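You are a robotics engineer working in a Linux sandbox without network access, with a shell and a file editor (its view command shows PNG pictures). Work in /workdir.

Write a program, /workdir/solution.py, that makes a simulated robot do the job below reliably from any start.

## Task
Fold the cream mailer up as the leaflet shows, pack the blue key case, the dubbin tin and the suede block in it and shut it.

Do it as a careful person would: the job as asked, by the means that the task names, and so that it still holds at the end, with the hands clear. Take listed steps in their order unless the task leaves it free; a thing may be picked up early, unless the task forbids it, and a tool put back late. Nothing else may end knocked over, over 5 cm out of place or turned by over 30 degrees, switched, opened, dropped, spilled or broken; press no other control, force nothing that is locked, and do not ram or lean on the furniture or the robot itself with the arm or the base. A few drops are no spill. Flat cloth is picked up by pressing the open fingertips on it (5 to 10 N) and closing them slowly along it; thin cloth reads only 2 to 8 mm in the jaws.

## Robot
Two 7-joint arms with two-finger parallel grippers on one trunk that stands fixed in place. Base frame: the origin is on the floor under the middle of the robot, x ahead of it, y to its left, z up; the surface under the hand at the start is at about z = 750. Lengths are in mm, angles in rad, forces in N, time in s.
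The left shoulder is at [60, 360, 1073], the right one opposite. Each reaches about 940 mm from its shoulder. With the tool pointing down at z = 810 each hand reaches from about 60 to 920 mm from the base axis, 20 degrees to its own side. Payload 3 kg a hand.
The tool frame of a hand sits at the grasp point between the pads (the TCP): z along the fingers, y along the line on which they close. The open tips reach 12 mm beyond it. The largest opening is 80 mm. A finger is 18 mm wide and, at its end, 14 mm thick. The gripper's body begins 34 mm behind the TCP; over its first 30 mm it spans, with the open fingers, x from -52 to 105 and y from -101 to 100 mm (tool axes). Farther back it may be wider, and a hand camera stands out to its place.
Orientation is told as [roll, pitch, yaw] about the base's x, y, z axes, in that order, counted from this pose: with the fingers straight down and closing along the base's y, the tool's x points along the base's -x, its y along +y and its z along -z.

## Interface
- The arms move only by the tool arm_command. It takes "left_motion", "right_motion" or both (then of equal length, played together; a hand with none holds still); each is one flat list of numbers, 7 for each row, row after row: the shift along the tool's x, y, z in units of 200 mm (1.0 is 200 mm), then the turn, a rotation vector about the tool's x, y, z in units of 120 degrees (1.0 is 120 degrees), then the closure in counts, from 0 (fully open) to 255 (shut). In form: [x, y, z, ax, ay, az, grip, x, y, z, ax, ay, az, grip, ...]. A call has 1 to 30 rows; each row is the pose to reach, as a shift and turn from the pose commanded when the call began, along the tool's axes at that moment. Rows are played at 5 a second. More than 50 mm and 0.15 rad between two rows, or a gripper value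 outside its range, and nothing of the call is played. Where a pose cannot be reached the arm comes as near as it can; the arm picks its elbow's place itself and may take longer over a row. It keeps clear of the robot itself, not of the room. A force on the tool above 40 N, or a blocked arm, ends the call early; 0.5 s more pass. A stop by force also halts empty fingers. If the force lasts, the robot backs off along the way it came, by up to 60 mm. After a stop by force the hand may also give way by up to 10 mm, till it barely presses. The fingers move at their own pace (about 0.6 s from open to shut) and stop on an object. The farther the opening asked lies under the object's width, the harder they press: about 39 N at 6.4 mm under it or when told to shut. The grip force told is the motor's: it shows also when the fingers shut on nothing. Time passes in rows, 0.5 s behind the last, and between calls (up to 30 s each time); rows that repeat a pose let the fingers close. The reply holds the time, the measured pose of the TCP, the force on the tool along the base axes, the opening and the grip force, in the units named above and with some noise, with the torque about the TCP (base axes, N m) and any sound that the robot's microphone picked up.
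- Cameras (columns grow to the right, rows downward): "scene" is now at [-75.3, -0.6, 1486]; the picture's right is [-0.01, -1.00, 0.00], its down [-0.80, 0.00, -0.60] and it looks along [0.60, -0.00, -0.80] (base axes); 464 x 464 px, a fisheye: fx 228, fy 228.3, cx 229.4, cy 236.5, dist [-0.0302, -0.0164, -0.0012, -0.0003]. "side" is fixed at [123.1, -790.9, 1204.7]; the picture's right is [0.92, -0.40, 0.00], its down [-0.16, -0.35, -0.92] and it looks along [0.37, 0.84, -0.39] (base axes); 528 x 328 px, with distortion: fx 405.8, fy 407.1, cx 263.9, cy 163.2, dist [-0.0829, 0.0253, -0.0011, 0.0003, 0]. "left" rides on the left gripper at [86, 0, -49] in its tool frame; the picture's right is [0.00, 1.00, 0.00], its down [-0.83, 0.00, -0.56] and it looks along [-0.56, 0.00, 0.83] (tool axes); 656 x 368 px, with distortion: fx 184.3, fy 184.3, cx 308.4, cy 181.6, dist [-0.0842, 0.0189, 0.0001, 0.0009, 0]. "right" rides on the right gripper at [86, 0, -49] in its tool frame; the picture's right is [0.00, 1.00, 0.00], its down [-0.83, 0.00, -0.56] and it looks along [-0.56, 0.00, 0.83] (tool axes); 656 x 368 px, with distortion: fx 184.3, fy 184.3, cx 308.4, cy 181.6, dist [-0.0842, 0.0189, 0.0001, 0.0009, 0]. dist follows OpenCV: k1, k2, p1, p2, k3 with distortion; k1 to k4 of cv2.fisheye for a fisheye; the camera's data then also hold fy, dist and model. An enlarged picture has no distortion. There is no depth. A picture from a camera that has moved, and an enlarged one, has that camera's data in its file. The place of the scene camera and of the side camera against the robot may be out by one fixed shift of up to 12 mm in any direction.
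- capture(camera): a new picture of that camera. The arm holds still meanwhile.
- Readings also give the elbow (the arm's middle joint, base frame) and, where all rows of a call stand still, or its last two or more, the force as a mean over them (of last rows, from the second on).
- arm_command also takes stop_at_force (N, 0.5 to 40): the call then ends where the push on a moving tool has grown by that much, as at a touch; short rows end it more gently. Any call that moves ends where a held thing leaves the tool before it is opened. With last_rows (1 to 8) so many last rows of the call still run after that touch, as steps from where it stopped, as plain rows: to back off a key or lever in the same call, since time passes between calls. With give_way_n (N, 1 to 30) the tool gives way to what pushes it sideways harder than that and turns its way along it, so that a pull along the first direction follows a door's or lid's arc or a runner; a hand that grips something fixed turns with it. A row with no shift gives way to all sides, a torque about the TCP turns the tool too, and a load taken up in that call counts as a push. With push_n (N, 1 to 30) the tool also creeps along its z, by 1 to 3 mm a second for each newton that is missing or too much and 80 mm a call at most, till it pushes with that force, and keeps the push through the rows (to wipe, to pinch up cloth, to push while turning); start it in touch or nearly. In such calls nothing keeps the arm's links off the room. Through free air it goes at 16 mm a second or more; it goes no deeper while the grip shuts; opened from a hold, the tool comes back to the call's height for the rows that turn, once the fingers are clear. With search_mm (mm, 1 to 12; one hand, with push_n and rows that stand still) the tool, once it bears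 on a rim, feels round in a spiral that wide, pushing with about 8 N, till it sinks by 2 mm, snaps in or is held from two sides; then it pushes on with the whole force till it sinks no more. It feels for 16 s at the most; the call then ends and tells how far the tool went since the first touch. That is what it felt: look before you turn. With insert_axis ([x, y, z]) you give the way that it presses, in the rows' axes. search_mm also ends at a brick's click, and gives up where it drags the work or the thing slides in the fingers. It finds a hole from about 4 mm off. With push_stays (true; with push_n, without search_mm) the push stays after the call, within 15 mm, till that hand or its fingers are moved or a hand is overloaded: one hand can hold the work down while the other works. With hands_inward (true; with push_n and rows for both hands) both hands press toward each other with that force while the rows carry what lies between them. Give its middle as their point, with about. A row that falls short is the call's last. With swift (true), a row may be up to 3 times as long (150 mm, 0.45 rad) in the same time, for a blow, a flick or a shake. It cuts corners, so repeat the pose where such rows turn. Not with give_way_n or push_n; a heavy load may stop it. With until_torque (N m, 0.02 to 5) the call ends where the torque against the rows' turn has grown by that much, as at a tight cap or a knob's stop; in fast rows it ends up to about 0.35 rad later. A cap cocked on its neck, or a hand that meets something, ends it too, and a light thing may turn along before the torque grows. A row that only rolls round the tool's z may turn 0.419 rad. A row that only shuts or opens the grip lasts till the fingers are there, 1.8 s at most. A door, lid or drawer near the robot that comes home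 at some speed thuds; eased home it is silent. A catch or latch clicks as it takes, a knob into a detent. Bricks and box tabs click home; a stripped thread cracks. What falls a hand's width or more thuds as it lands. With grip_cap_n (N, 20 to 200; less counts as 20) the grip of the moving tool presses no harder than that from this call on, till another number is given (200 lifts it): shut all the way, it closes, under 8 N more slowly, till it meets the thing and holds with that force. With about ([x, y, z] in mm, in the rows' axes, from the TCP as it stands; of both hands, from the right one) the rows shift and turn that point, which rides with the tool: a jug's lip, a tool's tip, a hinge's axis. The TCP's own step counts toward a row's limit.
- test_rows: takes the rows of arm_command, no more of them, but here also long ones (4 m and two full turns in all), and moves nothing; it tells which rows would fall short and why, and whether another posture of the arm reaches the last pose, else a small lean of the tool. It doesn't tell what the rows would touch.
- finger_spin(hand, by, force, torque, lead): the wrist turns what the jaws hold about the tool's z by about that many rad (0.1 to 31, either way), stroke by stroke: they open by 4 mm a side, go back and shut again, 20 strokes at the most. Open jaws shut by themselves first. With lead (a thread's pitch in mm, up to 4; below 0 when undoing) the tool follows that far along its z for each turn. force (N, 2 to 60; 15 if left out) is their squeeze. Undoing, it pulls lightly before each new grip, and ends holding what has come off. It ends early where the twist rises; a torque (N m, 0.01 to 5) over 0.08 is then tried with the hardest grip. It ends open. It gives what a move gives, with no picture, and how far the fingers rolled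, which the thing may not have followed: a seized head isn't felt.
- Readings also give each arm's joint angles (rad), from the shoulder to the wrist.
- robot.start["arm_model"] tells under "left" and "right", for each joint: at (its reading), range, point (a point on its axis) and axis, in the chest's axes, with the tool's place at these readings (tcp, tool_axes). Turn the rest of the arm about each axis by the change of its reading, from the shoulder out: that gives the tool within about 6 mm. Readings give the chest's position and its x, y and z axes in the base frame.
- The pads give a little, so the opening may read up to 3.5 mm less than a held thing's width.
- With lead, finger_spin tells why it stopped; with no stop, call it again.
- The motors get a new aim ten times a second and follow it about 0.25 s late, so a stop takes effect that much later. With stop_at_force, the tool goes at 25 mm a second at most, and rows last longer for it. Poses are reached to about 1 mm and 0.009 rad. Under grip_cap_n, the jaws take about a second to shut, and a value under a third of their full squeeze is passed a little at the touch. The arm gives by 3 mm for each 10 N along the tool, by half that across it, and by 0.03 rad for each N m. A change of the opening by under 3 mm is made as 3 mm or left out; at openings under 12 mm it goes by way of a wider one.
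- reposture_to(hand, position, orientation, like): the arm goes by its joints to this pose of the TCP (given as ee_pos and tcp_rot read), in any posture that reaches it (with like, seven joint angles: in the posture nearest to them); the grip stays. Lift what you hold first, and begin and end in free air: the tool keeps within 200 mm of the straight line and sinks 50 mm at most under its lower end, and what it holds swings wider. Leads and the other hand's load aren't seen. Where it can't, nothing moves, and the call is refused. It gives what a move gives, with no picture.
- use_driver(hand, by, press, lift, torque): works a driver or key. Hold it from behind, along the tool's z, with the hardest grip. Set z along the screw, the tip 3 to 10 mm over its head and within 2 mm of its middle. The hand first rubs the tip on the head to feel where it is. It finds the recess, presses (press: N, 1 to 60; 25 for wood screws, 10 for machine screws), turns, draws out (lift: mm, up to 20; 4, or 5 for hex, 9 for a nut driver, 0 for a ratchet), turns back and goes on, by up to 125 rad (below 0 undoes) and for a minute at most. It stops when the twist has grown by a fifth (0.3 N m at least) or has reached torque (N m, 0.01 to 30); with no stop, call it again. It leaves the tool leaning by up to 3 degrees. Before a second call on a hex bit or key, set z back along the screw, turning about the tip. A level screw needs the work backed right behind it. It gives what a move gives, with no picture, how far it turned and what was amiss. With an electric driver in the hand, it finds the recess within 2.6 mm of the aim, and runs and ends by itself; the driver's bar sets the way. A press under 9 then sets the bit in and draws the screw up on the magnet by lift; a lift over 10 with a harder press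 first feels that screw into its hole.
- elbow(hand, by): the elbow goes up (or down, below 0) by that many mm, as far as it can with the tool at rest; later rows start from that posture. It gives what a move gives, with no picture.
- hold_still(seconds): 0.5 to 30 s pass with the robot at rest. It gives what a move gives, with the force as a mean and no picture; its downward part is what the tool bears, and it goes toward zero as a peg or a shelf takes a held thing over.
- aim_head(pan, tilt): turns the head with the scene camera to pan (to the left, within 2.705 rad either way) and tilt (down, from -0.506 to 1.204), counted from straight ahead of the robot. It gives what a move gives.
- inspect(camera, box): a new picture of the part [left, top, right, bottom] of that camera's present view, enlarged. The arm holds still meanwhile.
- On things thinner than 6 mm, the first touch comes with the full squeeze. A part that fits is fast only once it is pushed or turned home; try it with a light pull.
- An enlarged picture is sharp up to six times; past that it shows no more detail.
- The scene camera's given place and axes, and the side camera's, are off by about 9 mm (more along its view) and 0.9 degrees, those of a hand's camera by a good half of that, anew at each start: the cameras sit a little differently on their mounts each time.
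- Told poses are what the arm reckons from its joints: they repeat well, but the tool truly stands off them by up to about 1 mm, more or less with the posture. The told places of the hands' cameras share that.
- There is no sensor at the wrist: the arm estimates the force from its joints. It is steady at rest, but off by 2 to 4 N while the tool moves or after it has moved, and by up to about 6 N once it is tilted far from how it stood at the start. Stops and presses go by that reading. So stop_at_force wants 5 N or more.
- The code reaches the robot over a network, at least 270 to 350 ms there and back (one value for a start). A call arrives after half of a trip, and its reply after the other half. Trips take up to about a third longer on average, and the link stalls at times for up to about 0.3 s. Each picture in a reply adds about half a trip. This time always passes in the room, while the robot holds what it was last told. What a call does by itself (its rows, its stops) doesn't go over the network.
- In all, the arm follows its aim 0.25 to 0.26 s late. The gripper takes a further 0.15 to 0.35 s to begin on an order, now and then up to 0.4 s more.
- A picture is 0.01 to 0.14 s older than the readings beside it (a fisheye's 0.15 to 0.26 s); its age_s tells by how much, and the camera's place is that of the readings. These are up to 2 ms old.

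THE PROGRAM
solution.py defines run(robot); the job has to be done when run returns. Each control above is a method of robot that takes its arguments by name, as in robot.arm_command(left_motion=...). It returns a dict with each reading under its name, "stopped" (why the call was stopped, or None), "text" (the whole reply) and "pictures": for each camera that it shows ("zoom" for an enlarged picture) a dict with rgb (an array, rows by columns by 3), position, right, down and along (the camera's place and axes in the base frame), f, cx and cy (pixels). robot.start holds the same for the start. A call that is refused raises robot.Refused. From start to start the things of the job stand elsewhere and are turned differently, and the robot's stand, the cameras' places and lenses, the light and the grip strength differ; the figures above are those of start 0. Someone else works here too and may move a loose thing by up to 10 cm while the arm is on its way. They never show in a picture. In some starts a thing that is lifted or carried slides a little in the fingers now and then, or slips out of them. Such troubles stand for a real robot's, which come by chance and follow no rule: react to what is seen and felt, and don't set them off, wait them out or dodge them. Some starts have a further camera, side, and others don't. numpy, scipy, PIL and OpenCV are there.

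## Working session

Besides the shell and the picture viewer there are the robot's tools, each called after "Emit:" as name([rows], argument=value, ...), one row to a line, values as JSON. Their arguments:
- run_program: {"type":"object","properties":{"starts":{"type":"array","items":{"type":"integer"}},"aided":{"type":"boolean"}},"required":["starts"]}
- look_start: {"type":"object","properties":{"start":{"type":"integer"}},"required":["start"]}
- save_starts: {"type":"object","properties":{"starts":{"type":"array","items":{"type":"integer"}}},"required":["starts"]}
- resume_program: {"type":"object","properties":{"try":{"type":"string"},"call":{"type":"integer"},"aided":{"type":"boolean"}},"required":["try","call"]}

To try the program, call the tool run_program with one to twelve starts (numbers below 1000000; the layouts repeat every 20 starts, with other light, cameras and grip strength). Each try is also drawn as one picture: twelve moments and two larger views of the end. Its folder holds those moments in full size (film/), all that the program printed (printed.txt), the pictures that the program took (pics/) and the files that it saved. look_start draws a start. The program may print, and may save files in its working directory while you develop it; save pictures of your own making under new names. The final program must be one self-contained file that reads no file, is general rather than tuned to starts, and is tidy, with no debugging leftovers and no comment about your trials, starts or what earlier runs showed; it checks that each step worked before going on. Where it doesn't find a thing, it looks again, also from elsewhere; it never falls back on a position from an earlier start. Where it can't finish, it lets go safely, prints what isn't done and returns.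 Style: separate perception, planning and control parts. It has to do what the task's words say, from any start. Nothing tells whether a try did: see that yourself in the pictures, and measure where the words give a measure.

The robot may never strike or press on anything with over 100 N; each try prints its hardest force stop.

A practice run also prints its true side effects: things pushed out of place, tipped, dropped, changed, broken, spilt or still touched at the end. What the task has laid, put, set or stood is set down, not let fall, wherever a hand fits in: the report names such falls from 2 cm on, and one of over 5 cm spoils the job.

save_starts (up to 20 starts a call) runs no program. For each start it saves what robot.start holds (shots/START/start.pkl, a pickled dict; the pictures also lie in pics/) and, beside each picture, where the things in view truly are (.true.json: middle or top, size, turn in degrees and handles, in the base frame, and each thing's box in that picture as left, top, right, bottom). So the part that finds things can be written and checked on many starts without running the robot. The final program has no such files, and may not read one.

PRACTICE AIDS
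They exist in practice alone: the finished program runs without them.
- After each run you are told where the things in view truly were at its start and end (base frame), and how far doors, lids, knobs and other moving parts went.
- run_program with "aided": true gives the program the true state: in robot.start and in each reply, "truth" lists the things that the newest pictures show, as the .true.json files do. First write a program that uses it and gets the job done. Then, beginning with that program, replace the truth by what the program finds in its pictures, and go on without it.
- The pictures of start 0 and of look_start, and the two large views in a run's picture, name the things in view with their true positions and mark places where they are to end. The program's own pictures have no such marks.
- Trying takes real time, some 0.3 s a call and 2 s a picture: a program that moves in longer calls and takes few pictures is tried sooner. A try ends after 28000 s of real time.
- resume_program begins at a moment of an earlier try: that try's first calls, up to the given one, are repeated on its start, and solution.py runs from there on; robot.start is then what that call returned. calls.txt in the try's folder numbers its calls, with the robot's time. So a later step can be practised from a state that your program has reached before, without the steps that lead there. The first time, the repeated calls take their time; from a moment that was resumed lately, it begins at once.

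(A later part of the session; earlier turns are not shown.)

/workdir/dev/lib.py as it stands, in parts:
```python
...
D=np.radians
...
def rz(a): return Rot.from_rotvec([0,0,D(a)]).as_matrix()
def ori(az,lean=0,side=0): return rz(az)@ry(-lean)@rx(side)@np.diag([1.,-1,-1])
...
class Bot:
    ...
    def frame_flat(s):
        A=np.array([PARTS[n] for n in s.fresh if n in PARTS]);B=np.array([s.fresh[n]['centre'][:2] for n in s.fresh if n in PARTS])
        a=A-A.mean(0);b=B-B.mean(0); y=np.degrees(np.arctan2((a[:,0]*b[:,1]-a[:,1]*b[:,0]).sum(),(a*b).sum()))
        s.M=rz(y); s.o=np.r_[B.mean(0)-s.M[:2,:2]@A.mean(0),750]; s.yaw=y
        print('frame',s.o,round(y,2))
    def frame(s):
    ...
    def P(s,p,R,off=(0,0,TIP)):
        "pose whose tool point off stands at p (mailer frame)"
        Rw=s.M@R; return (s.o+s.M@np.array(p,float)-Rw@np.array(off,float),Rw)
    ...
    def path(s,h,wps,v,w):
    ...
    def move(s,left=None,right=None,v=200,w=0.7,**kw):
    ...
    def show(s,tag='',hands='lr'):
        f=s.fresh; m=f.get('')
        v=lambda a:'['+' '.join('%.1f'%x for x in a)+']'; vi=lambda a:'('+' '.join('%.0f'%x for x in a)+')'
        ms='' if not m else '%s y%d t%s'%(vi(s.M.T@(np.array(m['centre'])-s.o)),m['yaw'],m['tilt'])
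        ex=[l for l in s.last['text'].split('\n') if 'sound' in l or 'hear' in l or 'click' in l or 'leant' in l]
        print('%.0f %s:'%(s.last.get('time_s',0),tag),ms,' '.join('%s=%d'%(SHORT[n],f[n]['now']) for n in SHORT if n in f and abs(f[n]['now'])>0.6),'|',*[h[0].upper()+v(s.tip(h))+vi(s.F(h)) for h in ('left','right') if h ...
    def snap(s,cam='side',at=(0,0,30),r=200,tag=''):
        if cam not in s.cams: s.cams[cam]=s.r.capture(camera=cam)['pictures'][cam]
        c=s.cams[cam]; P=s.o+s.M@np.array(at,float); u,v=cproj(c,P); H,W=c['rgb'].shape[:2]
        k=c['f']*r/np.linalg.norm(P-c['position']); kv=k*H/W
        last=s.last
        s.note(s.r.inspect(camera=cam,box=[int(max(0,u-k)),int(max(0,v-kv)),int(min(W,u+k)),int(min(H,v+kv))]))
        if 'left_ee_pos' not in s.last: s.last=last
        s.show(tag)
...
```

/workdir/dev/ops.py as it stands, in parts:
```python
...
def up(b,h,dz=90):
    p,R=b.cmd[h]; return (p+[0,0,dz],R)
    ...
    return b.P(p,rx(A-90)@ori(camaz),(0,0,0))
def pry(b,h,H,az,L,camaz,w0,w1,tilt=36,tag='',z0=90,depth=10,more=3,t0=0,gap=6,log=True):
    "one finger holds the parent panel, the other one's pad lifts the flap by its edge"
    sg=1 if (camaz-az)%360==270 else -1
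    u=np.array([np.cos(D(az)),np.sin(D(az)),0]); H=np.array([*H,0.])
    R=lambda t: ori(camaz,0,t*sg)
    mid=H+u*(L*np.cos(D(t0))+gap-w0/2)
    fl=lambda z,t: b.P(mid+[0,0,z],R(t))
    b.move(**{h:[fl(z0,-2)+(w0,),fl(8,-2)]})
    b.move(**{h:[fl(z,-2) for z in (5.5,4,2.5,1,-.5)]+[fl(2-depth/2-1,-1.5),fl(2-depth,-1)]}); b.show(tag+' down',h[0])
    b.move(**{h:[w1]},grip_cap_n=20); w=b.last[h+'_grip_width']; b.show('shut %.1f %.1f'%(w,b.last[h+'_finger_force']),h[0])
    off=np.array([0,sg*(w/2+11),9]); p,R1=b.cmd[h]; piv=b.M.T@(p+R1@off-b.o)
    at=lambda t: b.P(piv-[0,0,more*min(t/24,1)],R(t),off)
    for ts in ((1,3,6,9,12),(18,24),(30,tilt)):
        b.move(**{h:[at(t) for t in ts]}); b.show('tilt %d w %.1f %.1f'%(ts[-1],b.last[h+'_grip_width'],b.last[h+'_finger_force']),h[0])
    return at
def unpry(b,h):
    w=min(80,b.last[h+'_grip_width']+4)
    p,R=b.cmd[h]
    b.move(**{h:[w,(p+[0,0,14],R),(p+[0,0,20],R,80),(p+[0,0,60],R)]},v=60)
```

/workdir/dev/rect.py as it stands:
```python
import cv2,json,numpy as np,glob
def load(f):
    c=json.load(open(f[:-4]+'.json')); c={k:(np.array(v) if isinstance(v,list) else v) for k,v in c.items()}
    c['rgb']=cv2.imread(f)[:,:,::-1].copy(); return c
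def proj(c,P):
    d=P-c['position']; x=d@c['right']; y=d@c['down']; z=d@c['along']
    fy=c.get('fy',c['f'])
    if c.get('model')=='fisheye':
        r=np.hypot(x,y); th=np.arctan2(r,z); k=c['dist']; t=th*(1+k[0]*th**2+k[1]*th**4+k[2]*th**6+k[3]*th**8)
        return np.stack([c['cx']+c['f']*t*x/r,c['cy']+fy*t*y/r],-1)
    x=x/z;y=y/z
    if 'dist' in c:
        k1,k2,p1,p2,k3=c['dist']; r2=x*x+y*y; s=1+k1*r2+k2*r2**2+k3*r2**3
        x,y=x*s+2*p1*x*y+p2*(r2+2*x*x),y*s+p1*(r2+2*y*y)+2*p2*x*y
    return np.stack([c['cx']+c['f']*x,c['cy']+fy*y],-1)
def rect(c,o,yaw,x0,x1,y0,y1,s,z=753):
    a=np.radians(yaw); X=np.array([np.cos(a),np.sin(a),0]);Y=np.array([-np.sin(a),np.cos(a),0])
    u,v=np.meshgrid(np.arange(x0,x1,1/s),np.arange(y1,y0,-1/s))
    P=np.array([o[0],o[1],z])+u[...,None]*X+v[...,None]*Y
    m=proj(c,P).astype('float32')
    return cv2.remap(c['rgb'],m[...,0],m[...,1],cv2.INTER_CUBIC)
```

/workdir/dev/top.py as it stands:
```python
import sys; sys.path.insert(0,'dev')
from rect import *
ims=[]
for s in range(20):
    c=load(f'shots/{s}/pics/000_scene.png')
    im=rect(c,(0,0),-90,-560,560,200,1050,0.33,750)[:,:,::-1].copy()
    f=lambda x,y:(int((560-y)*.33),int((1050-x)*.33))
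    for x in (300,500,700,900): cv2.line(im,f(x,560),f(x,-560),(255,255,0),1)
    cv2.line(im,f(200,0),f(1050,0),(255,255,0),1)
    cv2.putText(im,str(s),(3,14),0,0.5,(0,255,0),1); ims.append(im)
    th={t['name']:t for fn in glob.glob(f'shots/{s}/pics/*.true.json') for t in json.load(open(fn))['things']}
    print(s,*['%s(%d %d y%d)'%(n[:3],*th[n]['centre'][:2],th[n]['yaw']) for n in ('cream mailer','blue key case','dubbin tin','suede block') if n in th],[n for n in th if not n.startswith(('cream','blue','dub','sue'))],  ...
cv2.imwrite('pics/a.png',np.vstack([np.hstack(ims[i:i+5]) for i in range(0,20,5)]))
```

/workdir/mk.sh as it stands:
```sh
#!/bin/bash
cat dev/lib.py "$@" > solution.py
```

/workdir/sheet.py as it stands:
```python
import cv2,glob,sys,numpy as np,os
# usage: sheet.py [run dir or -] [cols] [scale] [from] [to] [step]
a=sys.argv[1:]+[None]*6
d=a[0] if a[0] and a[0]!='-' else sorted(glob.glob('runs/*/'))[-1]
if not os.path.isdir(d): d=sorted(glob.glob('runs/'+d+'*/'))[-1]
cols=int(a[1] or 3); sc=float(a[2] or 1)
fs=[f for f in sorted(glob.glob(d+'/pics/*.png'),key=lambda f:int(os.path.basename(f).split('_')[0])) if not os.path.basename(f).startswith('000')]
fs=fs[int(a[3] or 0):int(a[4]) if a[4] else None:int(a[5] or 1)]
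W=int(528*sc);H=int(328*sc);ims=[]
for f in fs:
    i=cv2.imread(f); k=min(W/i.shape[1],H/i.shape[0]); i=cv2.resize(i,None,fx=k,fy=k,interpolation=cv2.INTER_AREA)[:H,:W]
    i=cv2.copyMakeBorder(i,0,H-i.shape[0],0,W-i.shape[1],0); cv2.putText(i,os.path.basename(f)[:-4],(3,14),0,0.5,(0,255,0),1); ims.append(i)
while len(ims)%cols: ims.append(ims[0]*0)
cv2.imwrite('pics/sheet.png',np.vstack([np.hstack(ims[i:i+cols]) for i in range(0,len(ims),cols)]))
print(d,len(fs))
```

Emit:
run_program(starts=[4], aided=true)

```text
start 4: the program crashed; ended at 49 s after 27 calls; force stops 2, the hardest at 40 N; side effects: none; picture: runs/017_start4/film.png
truly, at the start (base frame, mm): cream mailer middle [497.0, 30.0, 751.0], turned -178.0 degrees; blue key case middle [624.0, 351.0, 758.0], turned 118.0 degrees; cream mailer inside top [497.0, 26.0, 753.0], turned -178.0 degrees; dubbin tin middle [708.0, -251.0, 758.0], turned -173.0 degrees; suede block middle [307.0, -217.0, 758.0], turned 91.0 degrees; leaflet middle [814.0, 124.0, 895.0], turned -88.0 degrees; cream mailer tuck flap middle [503.0, -224.0, 751.0], turned to -0.0 degrees (shut 90.0, open 0.0); cream mailer lid middle [501.0, -142.0, 751.0], turned to -0.0 degrees (shut 90.0, open 0.0); cream mailer right lid wing middle [397.0, -145.0, 751.0], turned to 0.0 degrees (shut 90.0, open 0.0); cream mailer left front ear middle [609.0, 119.0, 751.0], turned to -0.0 degrees (shut 90.0, open 0.0); cream mailer left lid wing middle [606.0, -140.0, 751.0], turned to 0.0 degrees (shut 90.0, open 0.0); cream mailer back wall middle [499.0, -57.0, 751.0], turned to -0.0 degrees (shut 90.0, open 0.0); cream mailer right back ear middle [384.0, -58.0, 751.0], turned to 0.0 degrees (shut 90.0, open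 0.0); cream mailer front wall middle [494.0, 117.0, 751.0], turned to 0.0 degrees (shut 90.0, open 0.0); cream mailer left wall top middle [654.0, 35.0, 751.0], turned to 0.0 degrees (shut 90.0, open 0.0); cream mailer left inner wall middle [688.0, 35.0, 751.0], turned to 0.0 degrees (shut 90.0, open 0.0)
truly, at the end (base frame, mm): cream mailer middle [498.0, 44.0, 752.0], turned -179.0 degrees; blue key case middle [624.0, 351.0, 758.0], turned 118.0 degrees; cream mailer inside top [499.0, 40.0, 753.0], turned -179.0 degrees; dubbin tin middle [708.0, -251.0, 758.0], turned -173.0 degrees; suede block middle [307.0, -217.0, 758.0], turned 91.0 degrees; cream mailer front wall middle [497.0, 131.0, 752.0], turned to 0.2 degrees (shut 90.0, open 0.0); cream mailer right front ear middle [382.0, 127.0, 752.0], turned to 0.1 degrees (shut 90.0, open 0.0); cream mailer right outer wall middle [374.0, 42.0, 752.0], turned to 0.1 degrees (shut 90.0, open 0.0); cream mailer right wall top middle [341.0, 41.0, 752.0], turned to 0.0 degrees (shut 90.0, open 0.0); cream mailer left front ear middle [612.0, 132.0, 752.0], turned to 0.0 degrees (shut 90.0, open 0.0); cream mailer back wall middle [500.0, -43.0, 752.0], turned to 0.0 degrees (shut 90.0, open 0.0); cream mailer right inner wall middle [307.0, 40.0, 752.0], turned to 0.0 degrees (shut 90.0, open 0.0); cream mailer right back ear middle [385.0, -44.0, 752.0], turned to 0.0 degrees (shut 90.0, open 0.0); cream mailer left outer wall middle [622.0, 46.0, 752.0], turned to 0.0 degrees (shut 90.0, open 0.0); cream mailer left wall top middle [656.0, 47.0, 752.0], turned to -0.0 degrees (shut 90.0, open 0.0); cream mailer tuck flap middle [503.0, -208.0, 761.0], turned to 21.2 degrees (shut 90.0, open 0.0)
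truly, parts that move: cream mailer tuck flap turns from 90 (shut) to 0 (open) degrees: -0 at the start, -0 to 33.9 on the way, 21.2 at the end; cream mailer lid turns from 90 (shut) to 0 (open) degrees: -0 at the start, -0 to -0 on the way, -0 at the end; cream mailer right lid wing turns from 90 (shut) to 0 (open) degrees: 0 at the start, 0 to 0.2 on the way, 0.2 at the end; cream mailer left front ear turns from 90 (shut) to 0 (open) degrees: -0 at the start, -0 to -0 on the way, 0 at the end; cream mailer left lid wing turns from 90 (shut) to 0 (open) degrees: 0 at the start, 0 to 0.2 on the way, 0.2 at the end; cream mailer back wall turns from 90 (shut) to 0 (open) degrees: -0 at the start, -0 to 0.1 on the way, 0 at the end; cream mailer right back ear turns from 90 (shut) to 0 (open) degrees: 0 at the start, 0 to 0 on the way, 0 at the end; cream mailer front wall turns from 90 (shut) to 0 (open) degrees: 0 at the start, 0 to 0.2 on the way, 0.2 at the end
(-0 -0 1) y-179 t0 T=21 | L[35.1 -82.2 2.2](8 -4 24)
  !! left err 11.1 stopped in row 1 (left hand): the force on the tool passed its limit at 40 N (the readings are from after the stop); the commanded pose is now the measured one ['stops so far: 1, the hardest at 40 N', 'stopped in row 1 (left hand): the force on the tool passed its limit at 40 N (the readings are from after the stop); the commanded pose is now the measured one']
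29 shut 77.8 1.0: (-1 2 2) y-179 t0 T=21 | L[34.7 -82.1 3.1](-0 -0 0)
31 tilt 12 w 51.1 0.1: (-1 -0 2) y-179 t0 T=21 | L[35.1 -82.0 12.8](-0 1 -3)
33 tilt 24 w 51.1 0.0: (-1 -0 1) y-179 t0 T=21 | L[35.1 -80.2 21.6](-2 -1 -3)
34 tilt 36 w 51.1 0.0: (-1 -0 1) y-179 t0 T=21 | L[34.9 -75.1 30.9](-1 2 -4)
frame [498.   43.2 750. ] -178.9
38 rel: (0 0 1) y-179 t0 T=21 | L[36.1 -109.3 99.3](1 -1 1)
42  down: (0 0 1) y-179 t0 T=21 | L[34.4 -82.3 2.4](7 -6 26)
  !! left err 10.9 stopped in row 1 (left hand): the force on the tool passed its limit at 40 N (the readings are from after the stop); the commanded pose is now the measured one ['stops so far: 2, the hardest at 40 N', 'stopped in row 1 (left hand): the force on the tool passed its limit at 40 N (the readings are from after the stop); the commanded pose is now the measured one']
44 shut 77.1 0.7: (0 0 1) y-179 t0 T=21 | L[33.9 -81.1 2.7](3 2 4)
45 tilt 12 w 31.3 0.0: (-0 -1 2) y-179 t0 T=21 | L[34.2 -81.8 12.8](2 1 -3)
47 tilt 24 w 31.3 0.1: (-0 -1 2) y-179 t0 T=21 | L[34.2 -79.0 21.4](0 -0 -2)
48 tilt 36 w 31.3 0.0: (-0 -1 2) y-179 t0 T=21 | L[34.2 -74.5 30.9](1 2 -3)
49 more 31.3: (-0 -1 2) y-179 t0 T=21 | L[34.1 -74.0 31.0](2 2 -2)
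Traceback (most recent call last):
  File "solution.py", line 169, in run
    b.snap('left',at=(35,-70,30),r=100)
    ~~~~~~^^^^^^^^^^^^^^^^^^^^^^^^^^^^^
  File "solution.py", line 105, in snap
    s.note(s.r.inspect(camera=cam,box=[int(max(0,u-k)),int(max(0,v-kv)),int(min(W,u+k)),int(min(H,v+kv))]))
           ~~~~~~~~~~~^^^^^^^^^^^^^^^^^^^^^^^^^^^^^^^^^^^^^^^^^^^^^^^^^^^^^^^^^^^^^^^^^^^^^^^^^^^^^^^^^^^^
Refused: -16 is not a number from 0 to 368
```

```bash
cd /workdir; head -c 1800 runs/017_start4/printed.txt
```

```text
0 : (497 30 1) y-178 t0  | L[650.6 230.8 259.5](0 0 0) R[465.0 -229.3 256.3](0 0 0)
frame [496.6  30.3 750. ] -178.48
0 : (-0 0 1) y-178 t0  | L[-159.2 -196.3 259.5](0 0 0) R[38.5 258.6 256.3](0 0 0)
6  down: (-0 0 2) y-178 t0  | R[-0.1 248.5 1.6](8 2 24)
12 shut 69.5 15.4: (-0 2 2) y-178 t0  | R[-1.1 249.8 1.4](6 3 26)
13 tilt 12 w 68.2 16.1: (-0 2 2) y-178 t0 T=15 | R[-1.4 248.8 9.3](5 5 21)
15 tilt 24 w 64.6 16.8: (-0 1 2) y-178 t0 T=33 | R[-1.8 245.2 18.8](4 5 27)
17 tilt 36 w 43.5 0.1: (-1 -12 1) y-179 t0 T=21 | R[-0.8 241.7 22.7](-1 2 13)
22 rel: (-1 -13 2) y-179 t0 T=21 | R[0.6 300.3 199.8](1 -0 1)
22 : (-1 -13 2) y-179 t0 T=21 | L[-159.2 -196.1 259.5](1 0 0) R[0.6 300.3 199.8](1 -0 1)
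frame [497.   42.8 750. ] -178.86
28  down: (-0 -0 1) y-179 t0 T=21 | L[35.1 -82.2 2.2](8 -4 24)
  !! left err 11.1 stopped in row 1 (left hand): the force on the tool passed its limit at 40 N (the readings are from after the stop); the commanded pose is now the measured one ['stops so far: 1, the hardest at 40 N', 'stopped in row 1 (left hand): the force on the tool passed its limit at 40 N (the readings are from after the stop); the commanded pose is now the measured one']
29 shut 77.8 1.0: (-1 2 2) y-179 t0 T=21 | L[34.7 -82.1 3.1](-0 -0 0)
31 tilt 12 w 51.1 0.1: (-1 -0 2) y-179 t0 T=21 | L[35.1 -82.0 12.8](-0 1 -3)
33 tilt 24 w 51.1 0.0: (-1 -0 1) y-179 t0 T=21 | L[35.1 -80.2 21.6](-2 -1 -3)
34 tilt 36 w 51.1 0.0: (-1 -0 1) y-179 t0 T=21 | L[34.9 -75.1 30.9](-1 2 -4)
frame [498.   43.2 750. ] -178.9
38 rel: (0 0 1) y-179 t0 T=21 | L[36.1 -109.3 99.3](1 -1 1)
42  down: (0 0 1) y-179 t0 T=21 | L[34.4 -82.3 2.4](7 -6 26)
  !! left err 10.9 stopped in row 1 (left hand): the force on the tool passed its limit at 40 N (the readings are from after the stop); the commanded pose is now 
```

```bash
cd /workdir; python3 - <<'E'
s=open('dev/ops.py').read()
i=s.index('def pry('); j=s.index('def unpry(')
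s=s[:i]+'''def pry(b,h,H,az,L,camaz,w0,w1,tilt=36,tag='',z0=90,depth=6,more=4,t0=0,gap=6,steps=None):
    "one finger holds the parent panel, the other one's pad lifts the flap by its edge"
    sg=1 if (camaz-az)%360==270 else -1
    u=np.array([np.cos(D(az)),np.sin(D(az)),0]); H=np.array([*H,0.])
    R=lambda t: ori(camaz,0,t*sg)
    e=L*np.cos(D(t0))
    fl=lambda r,z,t: b.P(H+u*(e+r)+[0,0,z],R(t),(0,-sg*w0/2,12))
    b.move(**{h:[fl(gap,z0,-3.5)+(w0,),fl(gap,7,-3.5)]})
    b.move(**{h:[fl(gap,z,-3.5) for z in (4.5,3,1.8,.6)]+[fl(r,.6,-3.5) for r in (4,2,0,-1.5)]+[fl(-1.5,z,t) for z,t in((.3,-2.5),(0,-1.5),(-depth/3,-.7),(-2*depth/3,0),(-depth,0))]}); b.show(tag+' down',h[0])
    b.move(**{h:[w1]},grip_cap_n=20); w=b.last[h+'_grip_width']; b.show('shut %.1f %.1f'%(w,b.last[h+'_finger_force']),h[0])
    off=np.array([0,sg*(w/2+11),9]); p,R1=b.cmd[h]; piv=b.M.T@(p+R1@off-b.o)
    at=lambda t: b.P(piv-[0,0,more*min(t/20,1)],R(t),off)
    for ts in steps or ((2,5,8,12),(16,20,24),(30,tilt)):
        b.move(**{h:[at(t) for t in ts]}); b.show('tilt %d w %.1f %.1f'%(ts[-1],b.last[h+'_grip_width'],b.last[h+'_finger_force']),h[0])
    return at
'''+s[j:]
open('dev/ops.py','w').write(s)
s=open('dev/lib.py').read()
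s=s.replace("if cam not in s.cams: s.cams","if cam not in s.cams or cam in s.cmd: s.cams")
s=s.replace("        last=s.last\n","        last=s.last; u=np.clip(u,5,W-5); v=np.clip(v,5,H-5)\n")
open('dev/lib.py','w').write(s)
E
cat > dev/e5.py <<'E'
def run(robot):
    b=Bot(robot); b.snap('scene',r=330); b.frame_flat(); 
    b.snap('scene',at=(0,20,0),r=100); b.frame()
    for i in range(4):
        t0=b.fresh['front wall']['now']
        pry(b,'left',(35,-56.5),-90,60.3,0,80,52 if i==0 else 30,t0=t0,z0=70,steps=((2,5,8,12),(16,20)) if i==0 else None)
        if i: b.snap('side',at=(35,-70,30),r=100) if 'side' in b.cams else 0
        unpry(b,'left'); b.move(left=[b.P((35,-90,75),ori(0))]); b.frame(); b.show('rel','l')
    b.move(left=[b.P((35,-200,150),ori(0))]); b.show('rel','l')
    b.snap('scene',at=(0,20,0),r=200)
E
./mk.sh dev/ops.py dev/e5.py; head -12 runs/017_start4/calls.txt
```

```text
1 0.2 s inspect
2 0.8 s inspect
3 3.4 s arm_command
4 5.7 s arm_command
5 11.6 s arm_command
6 13.4 s arm_command
7 15.2 s arm_command
8 17.0 s arm_command
9 19.8 s arm_command
10 21.9 s arm_command
11 22.2 s inspect
12 25.3 s arm_command
```

Emit:
resume_program(try="runs/017_start4", call=11, aided=true)

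```text
start 4: the program crashed; ended at 102 s after 33 calls; force stops 1, the hardest at 40 N; side effects: mailer is still touched; mailer front is still touched; picture: runs/018_start4/film.png
truly, at the start (base frame, mm): cream mailer middle [497.0, 30.0, 751.0], turned -178.0 degrees; blue key case middle [624.0, 351.0, 758.0], turned 118.0 degrees; cream mailer inside top [497.0, 26.0, 753.0], turned -178.0 degrees; dubbin tin middle [708.0, -251.0, 758.0], turned -173.0 degrees; suede block middle [307.0, -217.0, 758.0], turned 91.0 degrees; leaflet middle [814.0, 124.0, 895.0], turned -88.0 degrees; cream mailer tuck flap middle [503.0, -224.0, 751.0], turned to -0.0 degrees (shut 90.0, open 0.0); cream mailer lid middle [501.0, -142.0, 751.0], turned to -0.0 degrees (shut 90.0, open 0.0); cream mailer right lid wing middle [397.0, -145.0, 751.0], turned to 0.0 degrees (shut 90.0, open 0.0); cream mailer left front ear middle [609.0, 119.0, 751.0], turned to -0.0 degrees (shut 90.0, open 0.0); cream mailer left lid wing middle [606.0, -140.0, 751.0], turned to 0.0 degrees (shut 90.0, open 0.0); cream mailer back wall middle [499.0, -57.0, 751.0], turned to -0.0 degrees (shut 90.0, open 0.0); cream mailer right back ear middle [384.0, -58.0, 751.0], turned to 0.0 degrees (shut 90.0, open 0.0); cream mailer front wall middle [494.0, 117.0, 751.0], turned to 0.0 degrees (shut 90.0, open 0.0); cream mailer left wall top middle [654.0, 35.0, 751.0], turned to 0.0 degrees (shut 90.0, open 0.0); cream mailer left inner wall middle [688.0, 35.0, 751.0], turned to 0.0 degrees (shut 90.0, open 0.0)
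truly, at the end (base frame, mm): cream mailer middle [502.0, -13.0, 751.0], turned -178.0 degrees; blue key case middle [624.0, 351.0, 758.0], turned 118.0 degrees; cream mailer inside top [502.0, -17.0, 753.0], turned -178.0 degrees; dubbin tin middle [708.0, -251.0, 758.0], turned -173.0 degrees; suede block middle [307.0, -217.0, 758.0], turned 91.0 degrees; cream mailer front wall middle [500.0, 54.0, 780.0], turned to 70.4 degrees (shut 90.0, open 0.0); cream mailer right front ear middle [385.0, 50.0, 779.0], turned to -0.0 degrees (shut 90.0, open 0.0); cream mailer right outer wall middle [378.0, -17.0, 752.0], turned to 0.3 degrees (shut 90.0, open 0.0); cream mailer right wall top middle [344.0, -18.0, 752.0], turned to -0.1 degrees (shut 90.0, open 0.0); cream mailer left front ear middle [615.0, 57.0, 779.0], turned to -0.0 degrees (shut 90.0, open 0.0); cream mailer back wall middle [505.0, -100.0, 752.0], turned to 0.0 degrees (shut 90.0, open 0.0); cream mailer right back ear middle [390.0, -102.0, 752.0], turned to 0.3 degrees (shut 90.0, open 0.0); cream mailer right inner wall middle [311.0, -19.0, 752.0], turned to -0.0 degrees (shut 90.0, open 0.0); cream mailer left outer wall middle [626.0, -9.0, 752.0], turned to 0.1 degrees (shut 90.0, open 0.0); cream mailer tuck flap middle [509.0, -265.0, 761.0], turned to 21.1 degrees (shut 90.0, open 0.0); cream mailer left wall top middle [660.0, -8.0, 752.0], turned to -0.0 degrees (shut 90.0, open 0.0)
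truly, parts that move: cream mailer tuck flap turns from 90 (shut) to 0 (open) degrees: -0 at the start, -0 to 33.9 on the way, 21.1 at the end; cream mailer lid turns from 90 (shut) to 0 (open) degrees: -0 at the start, -0 to -0 on the way, -0 at the end; cream mailer right lid wing turns from 90 (shut) to 0 (open) degrees: 0 at the start, 0 to 0.2 on the way, 0.2 at the end; cream mailer left front ear turns from 90 (shut) to 0 (open) degrees: -0 at the start, -0 to -0 on the way, -0 at the end; cream mailer left lid wing turns from 90 (shut) to 0 (open) degrees: 0 at the start, 0 to 0.2 on the way, 0.2 at the end; cream mailer back wall turns from 90 (shut) to 0 (open) degrees: -0 at the start, -0.1 to 3.5 on the way, 0 at the end; cream mailer right back ear turns from 90 (shut) to 0 (open) degrees: 0 at the start, 0 to 0.3 on the way, 0.3 at the end; cream mailer front wall turns from 90 (shut) to 0 (open) degrees: 0 at the start, 0 to 75.5 on the way, 70.4 at the end
) y-179 t0 T=21 | L[-157.6 -184.1 259.5](1 0 0) R[-0.3 312.6 199.8](1 -0 1)
frame [497.   42.8 750. ] -178.86
30  down: (0 3 1) y-179 t0 T=21 | L[34.6 -74.8 2.2](6 -5 21)
36 shut 78.9 15.6: (0 3 1) y-179 t0 T=21 | L[34.2 -74.8 2.2](4 -4 19)
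38 tilt 12 w 76.6 18.3: (-1 4 1) y-179 t0 F=15 T=21 rO=0 | L[33.3 -73.1 10.7](4 -8 21)
40 tilt 20 w 74.8 17.8: (-1 4 1) y-179 t0 F=26 T=21 rO=0 | L[33.5 -70.7 17.4](3 -5 23)
frame [498.4  32.4 750. ] -178.7
46 rel: (0 0 1) y-179 t0 F=7 T=21 | L[36.5 -100.3 74.9](-0 -0 -2)
51  down: (-1 4 1) y-178 t0 F=7 T=21 | L[34.0 -74.3 2.3](5 -8 23)
57 shut 75.5 17.4: (-1 4 1) y-179 t0 F=7 T=21 | L[33.5 -74.4 2.5](5 -7 23)
59 tilt 12 w 73.8 16.6: (-0 5 1) y-179 t0 F=22 T=21 | L[33.3 -72.5 11.0](4 -6 22)
61 tilt 24 w 69.5 16.0: (-0 5 1) y-179 t0 F=40 T=21 | L[33.3 -68.5 20.3](5 -5 30)
63 tilt 36 w 35.2 0.1: (-0 18 2) y-179 t0 F=22 T=21 | L[34.4 -65.4 22.1](0 1 6)
frame [498.4  15.8 750. ] -178.82
68 rel: (0 -0 2) y-179 t0 F=22 T=21 | L[34.7 -106.7 75.1](-0 -2 -1)
73  down: (-1 1 1) y-179 t0 F=22 T=21 | L[34.2 -70.0 2.5](6 -6 22)
  !! left err 9.3 stopped in row 1 (left hand): the force on the tool passed its limit at 40 N (the readings are from after the stop); the commanded pose is now the measured one ['stops so far: 1, the hardest at 40 N', 'stopped in row 1 (left hand): the force on the tool passed its limit at 40 N (the readings are from after the stop); the commanded pose is now the measured one']
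74 shut 68.8 0.1: (0 3 2) y-178 t0 F=25 T=21 | L[34.5 -67.2 2.8](-1 0 1)
76 tilt 12 w 31.8 4.6: (-0 8 1) y-178 t0 F=47 T=21 | L[34.3 -67.4 12.4](-0 -1 1)
77 tilt 24 w 31.2 3.5: (-1 8 3) y-178 t2 B=1 F=57 T=21 | L[34.2 -65.2 19.3](1 1 -2)
79 tilt 36 w 30.4 1.5: (-1 9 5) y-178 t4 B=3 F=67 T=21 | L[34.1 -61.0 27.9](1 -0 -2)
frame [499.2  -1.6 750. ] -178.28
83 rel: (0 0 2) y-178 t0 F=32 T=21 | L[34.8 -107.4 74.7](-2 -1 1)
88  down: (0 0 1) y-178 t0 F=32 T=21 | L[33.9 -65.4 2.8](4 -8 21)
94 shut 35.2 10.9: (-1 7 2) y-178 t0 F=34 T=21 rO=0 | L[33.2 -65.9 3.8](6 -8 23)
96 tilt 12 w 34.0 8.2: (-1 7 1) y-178 t0 F=47 T=21 rO=0 | L[32.8 -64.5 8.0](5 -6 29)
98 tilt 24 w 31.6 2.7: (-1 7 1) y-178 t0 F=61 T=21 rO=0 | L[32.9 -61.7 13.0](7 -3 31)
99 tilt 36 w 28.8 0.1: (-1 7 1) y-178 t0 F=75 T=21 rO=0 | L[33.2 -57.7 17.5](3 1 28)
  !! left err 47.2 None ["left hand out of reach, approached as far as the arm can: row 1 (row 1: the arm can't take that pose from this posture; short by 0.0 mm and 0.07 rad)", 'stops so far: 1, the hardest at 40 N']
reach
```

```bash
cd /workdir; cat runs/018_start4/calls.txt | tr '\n' ';'
cat > dev/e6.py <<'E'
def run(robot):
    b=Bot(robot); b.snap('scene',r=330); b.frame(); b.g['left']=35
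    b.move(right=[b.P((-100,250,200),ori(0)),b.P((-200,-30,200),ori(0)@rz(-120).T)]) if 0 else 0
    b.move(right=[b.P((230,150,150),ori(20)),b.P((250,-40,60),ori(0,-20))])
    b.snap('right',at=(35,-70,30),r=60)
    b.snap('right',at=(35,-70,50),r=130)
E
./mk.sh dev/ops.py dev/e6.py
```

```text
1 0.2 s inspect;2 0.8 s inspect;3 3.4 s arm_command;4 5.7 s arm_command;5 11.6 s arm_command;6 13.4 s arm_command;7 15.2 s arm_command;8 17.0 s arm_command;9 19.8 s arm_command;10 21.9 s arm_command;11 22.2 s inspect;12 22.8 s capture;13 23.4 s inspect;14 23.9 s inspect;15 27.0 s arm_command;16 30.5 s arm_command;17 36.3 s arm_command;18 38.5 s arm_command;19 40.3 s arm_command;20 44.4 s arm_command;21 45.9 s arm_command;22 47.3 s arm_command;23 50.8 s arm_command;24 56.7 s arm_command;25 58.8 s arm_command;26 60.8 s arm_command;27 62.7 s arm_command;28 66.0 s arm_command;29 67.9 s arm_command;30 69.3 s arm_command;31 72.8 s arm_command;32 74.2 s arm_command;33 75.9 s arm_command;34 77.4 s arm_command;35 78.7 s arm_command;36 81.5 s arm_command;37 83.4 s arm_command;38 84.9 s arm_command;39 88.5 s arm_command;40 94.4 s arm_command;41 96.0 s arm_command;42 97.5 s arm_command;43 98.8 s arm_command;44 101.7 s arm_command;
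```

```bash
cd /workdir; cat > dev/e6.py <<'E'
def run(robot):
    b=Bot(robot); b.snap('scene',r=330); b.frame(); b.g['left']=35
    b.move(right=[b.P((150,200,150),ori(20)),b.P((170,110,60),ori(45,10))])
    b.snap('right',at=(35,-70,30),r=60)
    b.snap('scene',at=(35,-70,30),r=60)
    b.move(left=[80,80,up(b,'left',100)],right=[b.P((150,200,150),ori(20))])
    b.move(left=[b.P((-50,-70,120),ori(0,0))+(40,)])
    b.move(right=[b.P((170,130,90),ori(45,25))])
    b.snap('right',at=(-50,-70,145),r=60)
    b.snap('scene',at=(-50,-70,145),r=60)
E
./mk.sh dev/ops.py dev/e6.py
```

```text
(no output)
```

Emit:
resume_program(try="runs/018_start4", call=40, aided=true)

```text
start 4: the program crashed; ended at 107 s after 9 calls; force stops 1, the hardest at 40 N; side effects: none; picture: runs/019_start4/film.png
truly, at the start (base frame, mm): cream mailer middle [497.0, 30.0, 751.0], turned -178.0 degrees; blue key case middle [624.0, 351.0, 758.0], turned 118.0 degrees; cream mailer inside top [497.0, 26.0, 753.0], turned -178.0 degrees; dubbin tin middle [708.0, -251.0, 758.0], turned -173.0 degrees; suede block middle [307.0, -217.0, 758.0], turned 91.0 degrees; leaflet middle [814.0, 124.0, 895.0], turned -88.0 degrees; cream mailer tuck flap middle [503.0, -224.0, 751.0], turned to -0.0 degrees (shut 90.0, open 0.0); cream mailer lid middle [501.0, -142.0, 751.0], turned to -0.0 degrees (shut 90.0, open 0.0); cream mailer right lid wing middle [397.0, -145.0, 751.0], turned to 0.0 degrees (shut 90.0, open 0.0); cream mailer left front ear middle [609.0, 119.0, 751.0], turned to -0.0 degrees (shut 90.0, open 0.0); cream mailer left lid wing middle [606.0, -140.0, 751.0], turned to 0.0 degrees (shut 90.0, open 0.0); cream mailer back wall middle [499.0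, -57.0, 751.0], turned to -0.0 degrees (shut 90.0, open 0.0); cream mailer right back ear middle [384.0, -58.0, 751.0], turned to 0.0 degrees (shut 90.0, open 0.0); cream mailer front wall middle [494.0, 117.0, 751.0], turned to 0.0 degrees (shut 90.0, open 0.0); cream mailer left wall top middle [654.0, 35.0, 751.0], turned to 0.0 degrees (shut 90.0, open 0.0); cream mailer left inner wall middle [688.0, 35.0, 751.0], turned to 0.0 degrees (shut 90.0, open 0.0)
truly, at the end (base frame, mm): cream mailer middle [501.0, -10.0, 752.0], turned -178.0 degrees; blue key case middle [624.0, 351.0, 758.0], turned 118.0 degrees; cream mailer inside top [501.0, -14.0, 753.0], turned -178.0 degrees; dubbin tin middle [708.0, -251.0, 758.0], turned -173.0 degrees; suede block middle [307.0, -217.0, 758.0], turned 91.0 degrees; cream mailer front wall middle [499.0, 72.0, 768.0], turned to 32.7 degrees (shut 90.0, open 0.0); cream mailer right back ear middle [388.0, -99.0, 752.0], turned to 0.3 degrees (shut 90.0, open 0.0); cream mailer left front ear middle [613.0, 74.0, 767.0], turned to -0.0 degrees (shut 90.0, open 0.0); cream mailer right lid wing middle [401.0, -186.0, 752.0], turned to 0.2 degrees (shut 90.0, open 0.0); cream mailer left outer wall middle [625.0, -7.0, 752.0], turned to 0.1 degrees (shut 90.0, open 0.0); cream mailer right wall top middle [343.0, -15.0, 752.0], turned to -0.1 degrees (shut 90.0, open 0.0); cream mailer right inner wall middle [310.0, -16.0, 752.0], turned to -0.0 degrees (shut 90.0, open 0.0); cream mailer right outer wall middle [377.0, -14.0, 752.0], turned to 0.5 degrees (shut 90.0, open 0.0); cream mailer left wall top middle [659.0, -6.0, 752.0], turned to -0.0 degrees (shut 90.0, open 0.0); cream mailer right front ear middle [384.0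, 68.0, 767.0], turned to -0.0 degrees (shut 90.0, open 0.0); cream mailer lid middle [506.0, -183.0, 752.0], turned to -0.1 degrees (shut 90.0, open 0.0)
truly, parts that move: cream mailer tuck flap turns from 90 (shut) to 0 (open) degrees: -0 at the start, -0 to 21.2 on the way, 21.1 at the end; cream mailer lid turns from 90 (shut) to 0 (open) degrees: -0 at the start, -0.1 to -0 on the way, -0.1 at the end; cream mailer right lid wing turns from 90 (shut) to 0 (open) degrees: 0 at the start, 0 to 0.2 on the way, 0.2 at the end; cream mailer left front ear turns from 90 (shut) to 0 (open) degrees: -0 at the start, -0 to -0 on the way, -0 at the end; cream mailer left lid wing turns from 90 (shut) to 0 (open) degrees: 0 at the start, 0 to 0.2 on the way, 0.2 at the end; cream mailer back wall turns from 90 (shut) to 0 (open) degrees: -0 at the start, -0.1 to 3.5 on the way, 0 at the end; cream mailer right back ear turns from 90 (shut) to 0 (open) degrees: 0 at the start, 0 to 0.3 on the way, 0.3 at the end; cream mailer front wall turns from 90 (shut) to 0 (open) degrees: 0 at the start, 0 to 67.8 on the way, 32.7 at the end
94 : (500 -9 2) y-178 t0 F=34 T=21 rO=0 | L[464.2 63.4 3.6](-6 8 23) R[503.6 -269.5 200.4](-0 0 -1)
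frame [500.4  -9.2 750. ] -178.15
98 : (0 -0 2) y-178 t0 F=34 rO=0 | L[33.6 -73.5 3.5](4 -6 22) R[169.8 109.5 59.1](-1 0 0)
98 : (0 -0 2) y-178 t0 F=34 rO=0 | L[33.6 -73.5 3.5](4 -6 22) R[169.8 109.5 59.1](-1 0 0)
  !! right err 7.1 None ['right hand out of reach, approached as far as the arm can: row 5 (row 5: the arm would meet the other arm; short by 7.0 mm and 0.052 rad)', 'stops so far: 1, the hardest at 40 N']
reach
```

```bash
cd /workdir; ls runs/019*/pics | tr '\n' ' '; python3 sheet.py - 3 1.1
```

```text
058_scene.json 058_scene.png 059_zoom.json 059_zoom.png 061_right.json 061_right.png 062_zoom.json 062_zoom.png 063_zoom.json 063_zoom.png runs/019_start4/ 5
```

View /workdir/pics/sheet.png

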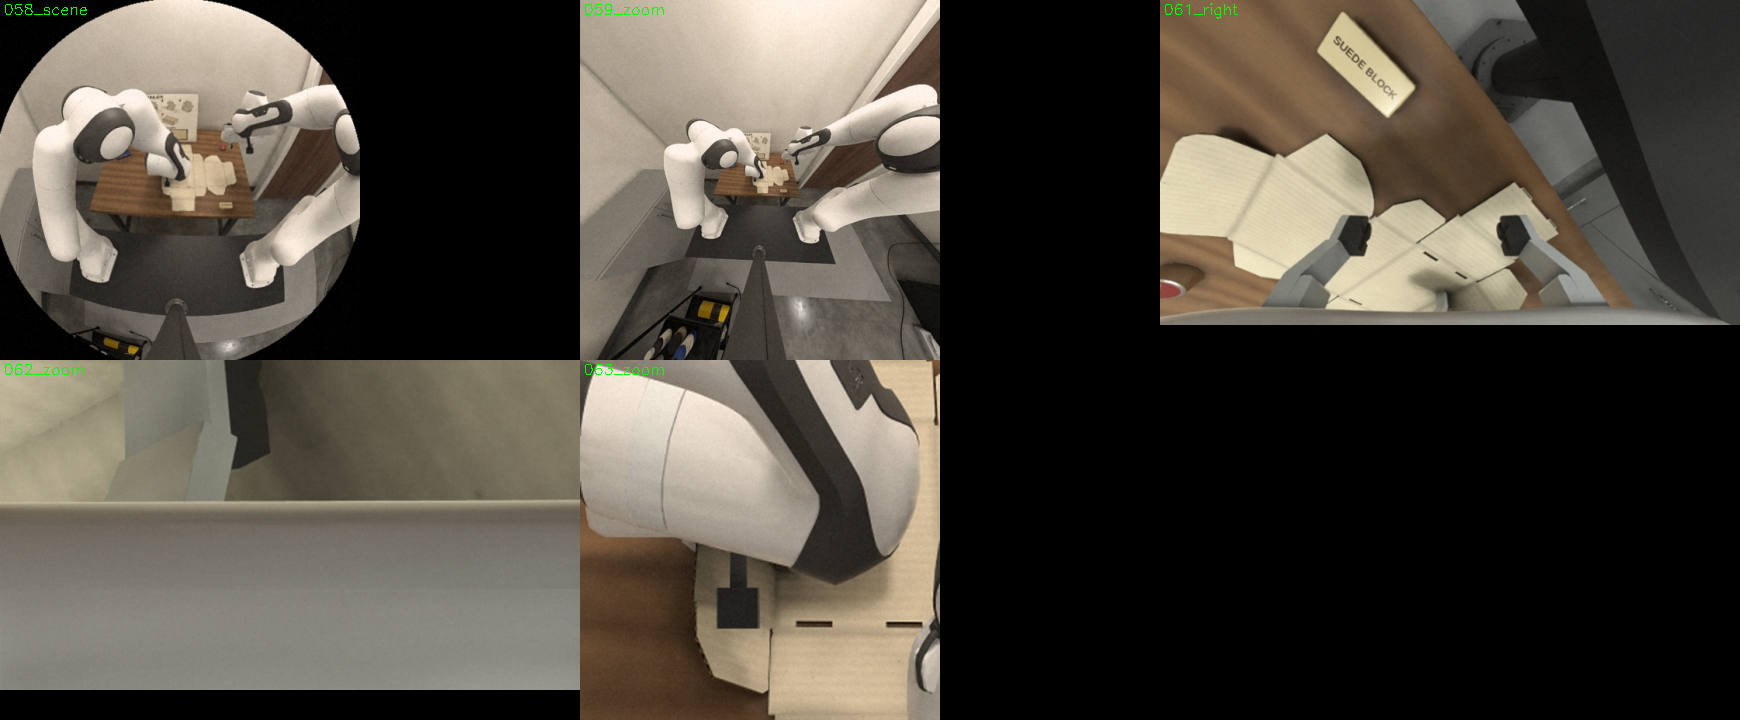

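```bash
cd /workdir; python3 - <<'E'
import sys; sys.path.insert(0,'dev')
from rect import *
c=load('runs/019_start4/pics/061_right.png')
c['position']=np.array([86,0,-49.]);c['right']=np.array([0,1.,0]);c['down']=np.array([-.83,0,-.56]);c['along']=np.array([-.56,0,.83])
s=6
y,z=np.meshgrid(np.arange(-90,90,1/s),np.arange(-45,25,1/s))
P=np.stack([np.full_like(y,9),y,z],-1); m=proj(c,P).astype('float32')
im=cv2.remap(c['rgb'],m[...,0],m[...,1],cv2.INTER_CUBIC)[:,:,::-1].copy()
for v in range(-90,90,10): cv2.line(im,((v+90)*s,0),((v+90)*s,999),(0,255,0) if v%40==0 else (0,120,0),1)
for v in range(-38,25,10): cv2.line(im,(0,(v+45)*s),(2000,(v+45)*s),(0,255,0) if v==12 else (0,120,0),1)
cv2.imwrite('pics/a.png',im)
E
```

```text
(no output)
```

View /workdir/pics/a.png

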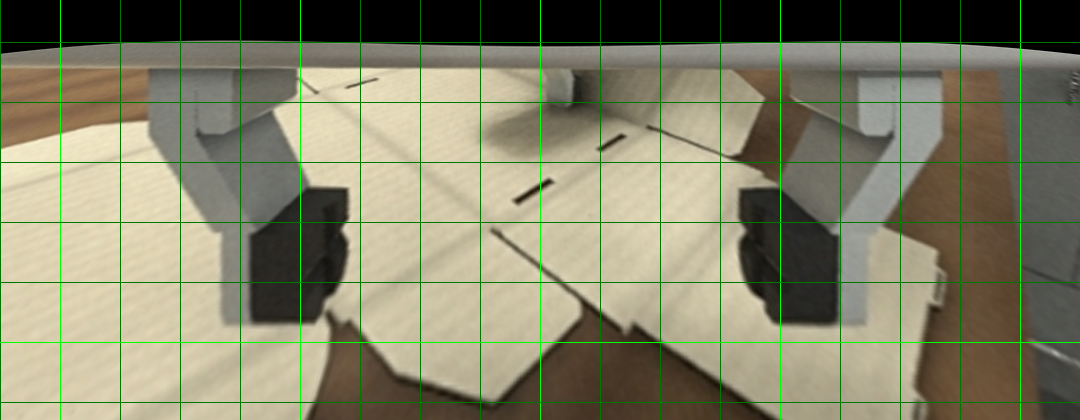

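```bash
cd /workdir; python3 dev/top.py | cut -c1-140; python3 - <<'E'
import json,glob
for s in range(20):
    th={t['name']:t for fn in glob.glob(f'/workdir/shots/{s}/pics/*.true.json') for t in json.load(open(fn))['things']}
    l=th.get('leaflet'); print(s,l and (l['centre'],l['yaw'],l['size']),end='; ')
E
```

```text
0 cre(408 44 y-112) blu(676 262 y77) dub(428 -261 y13) sue(553 -365 y-113) [] [750.0, 753.0]
1 cre(434 -136 y-63) blu(533 226 y-9) dub(626 -308 y59) sue(712 -278 y34) ['leaflet'] [750.0, 753.0]
2 cre(419 71 y-57) blu(455 370 y-143) dub(631 -185 y-42) sue(429 -212 y-159) [] [750.0, 753.0]
3 cre(492 108 y-52) blu(667 376 y166) dub(491 -146 y54) sue(702 -169 y7) [] [750.0, 753.0]
4 cre(497 30 y-178) blu(624 351 y118) dub(708 -251 y-173) sue(307 -217 y91) ['leaflet'] [750.0, 753.0]
5 cre(406 -7 y-66) blu(642 331 y67) dub(427 -274 y-68) sue(632 -260 y167) ['leaflet'] [750.0, 753.0]
6 cre(421 49 y-79) blu(502 341 y-62) dub(621 -203 y161) sue(747 -97 y-19) ['leaflet'] [750.0, 753.0]
7 cre(464 -7 y-105) blu(643 181 y70) dub(640 -298 y-144) sue(524 -262 y-22) ['leaflet'] [750.0, 753.0]
8 cre(489 45 y-97) blu(472 361 y169) dub(385 -218 y-51) sue(678 -237 y-14) [] [750.0, 753.0]
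9 cre(514 137 y147) blu(490 380 y68) dub(646 -102 y-90) sue(573 -176 y-5) [] [750.0, 753.0]
10 cre(418 13 y-121) blu(618 287 y-134) dub(397 -253 y164) sue(597 -233 y160) ['leaflet'] [750.0, 753.0]
11 cre(625 -182 y-5) blu(537 274 y-47) dub(462 -381 y15) sue(774 -329 y27) [] [750.0, 753.0]
12 cre(439 43 y-88) blu(549 298 y-177) dub(489 -299 y176) sue(364 -392 y9) ['leaflet'] [750.0, 753.0]
13 cre(489 103 y-125) blu(607 377 y-126) dub(629 -183 y120) sue(474 -154 y168) ['leaflet'] [750.0, 753.0]
14 cre(530 0 y67) blu(587 334 y70) dub(401 -285 y-69) sue(619 -249 y6) [] [750.0, 753.0]
15 cre(493 52 y-66) blu(566 358 y-45) dub(544 -228 y-55) sue(666 -278 y22) ['leaflet'] [750.0, 753.0]
16 cre(417 24 y-65) blu(768 326 y-165) dub(486 -256 y-19) sue(556 -249 y77) ['leaflet'] [750.0, 753.0]
17 cre(403 3 y-91) blu(623 300 y-105) dub(423 -266 y6) sue(618 -174 y-155) ['leaflet'] [750.0, 753.0]
18 cre(456 34 y-75) blu(694 280 y79) dub(724 -172 y80) sue(613 -211 y58) [] [750.0, 753.0]
19 cre(535 36 y82) blu(578 332 y136) dub(569 -248 y47) sue(737 -217 y-137) ['leaflet'] [750.0, 753.0]
0 None; 1 ([848.0, 40.0, 895.0], -96.0, [420.0, 136.0, 290.0]); 2 None; 3 None; 4 ([814.0, 124.0, 895.0], -88.0, [420.0, 136.0, 290.0]); 5 ([779.0, 173.0, 895.0], -90.0, [420.0, 136.0, 290.0]); 6 ([795.0, 175.0, 895.0], -94.0, [420.0, 136.0, 290.0]); 7 ([874.0, 3.0, 895.0], -90.0, [420.0, 136.0, 290.0]); 8 None; 9 None; 10 ([787.0, -26.0, 895.0], -101.0, [420.0, 136.0, 290.0]); 11 None; 12 ([761.0, -182.0, 895.0], -103.0, [420.0, 136.0, 290.0]); 13 ([851.0, 134.0, 895.0], -85.0, [420.0, 136.0, 290.0]); 14 None; 15 ([857.0, 43.0, 895.0], -90.0, [420.0, 136.0, 290.0]); 16 ([784.0, -25.0, 895.0], -94.0, [420.0, 136.0, 290.0]); 17 ([775.0, -69.0, 895.0], -100.0, [420.0, 136.0, 290.0]); 18 None; 19 ([903.0, 104.0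, 895.0], -86.0, [420.0, 136.0, 290.0]); 
```

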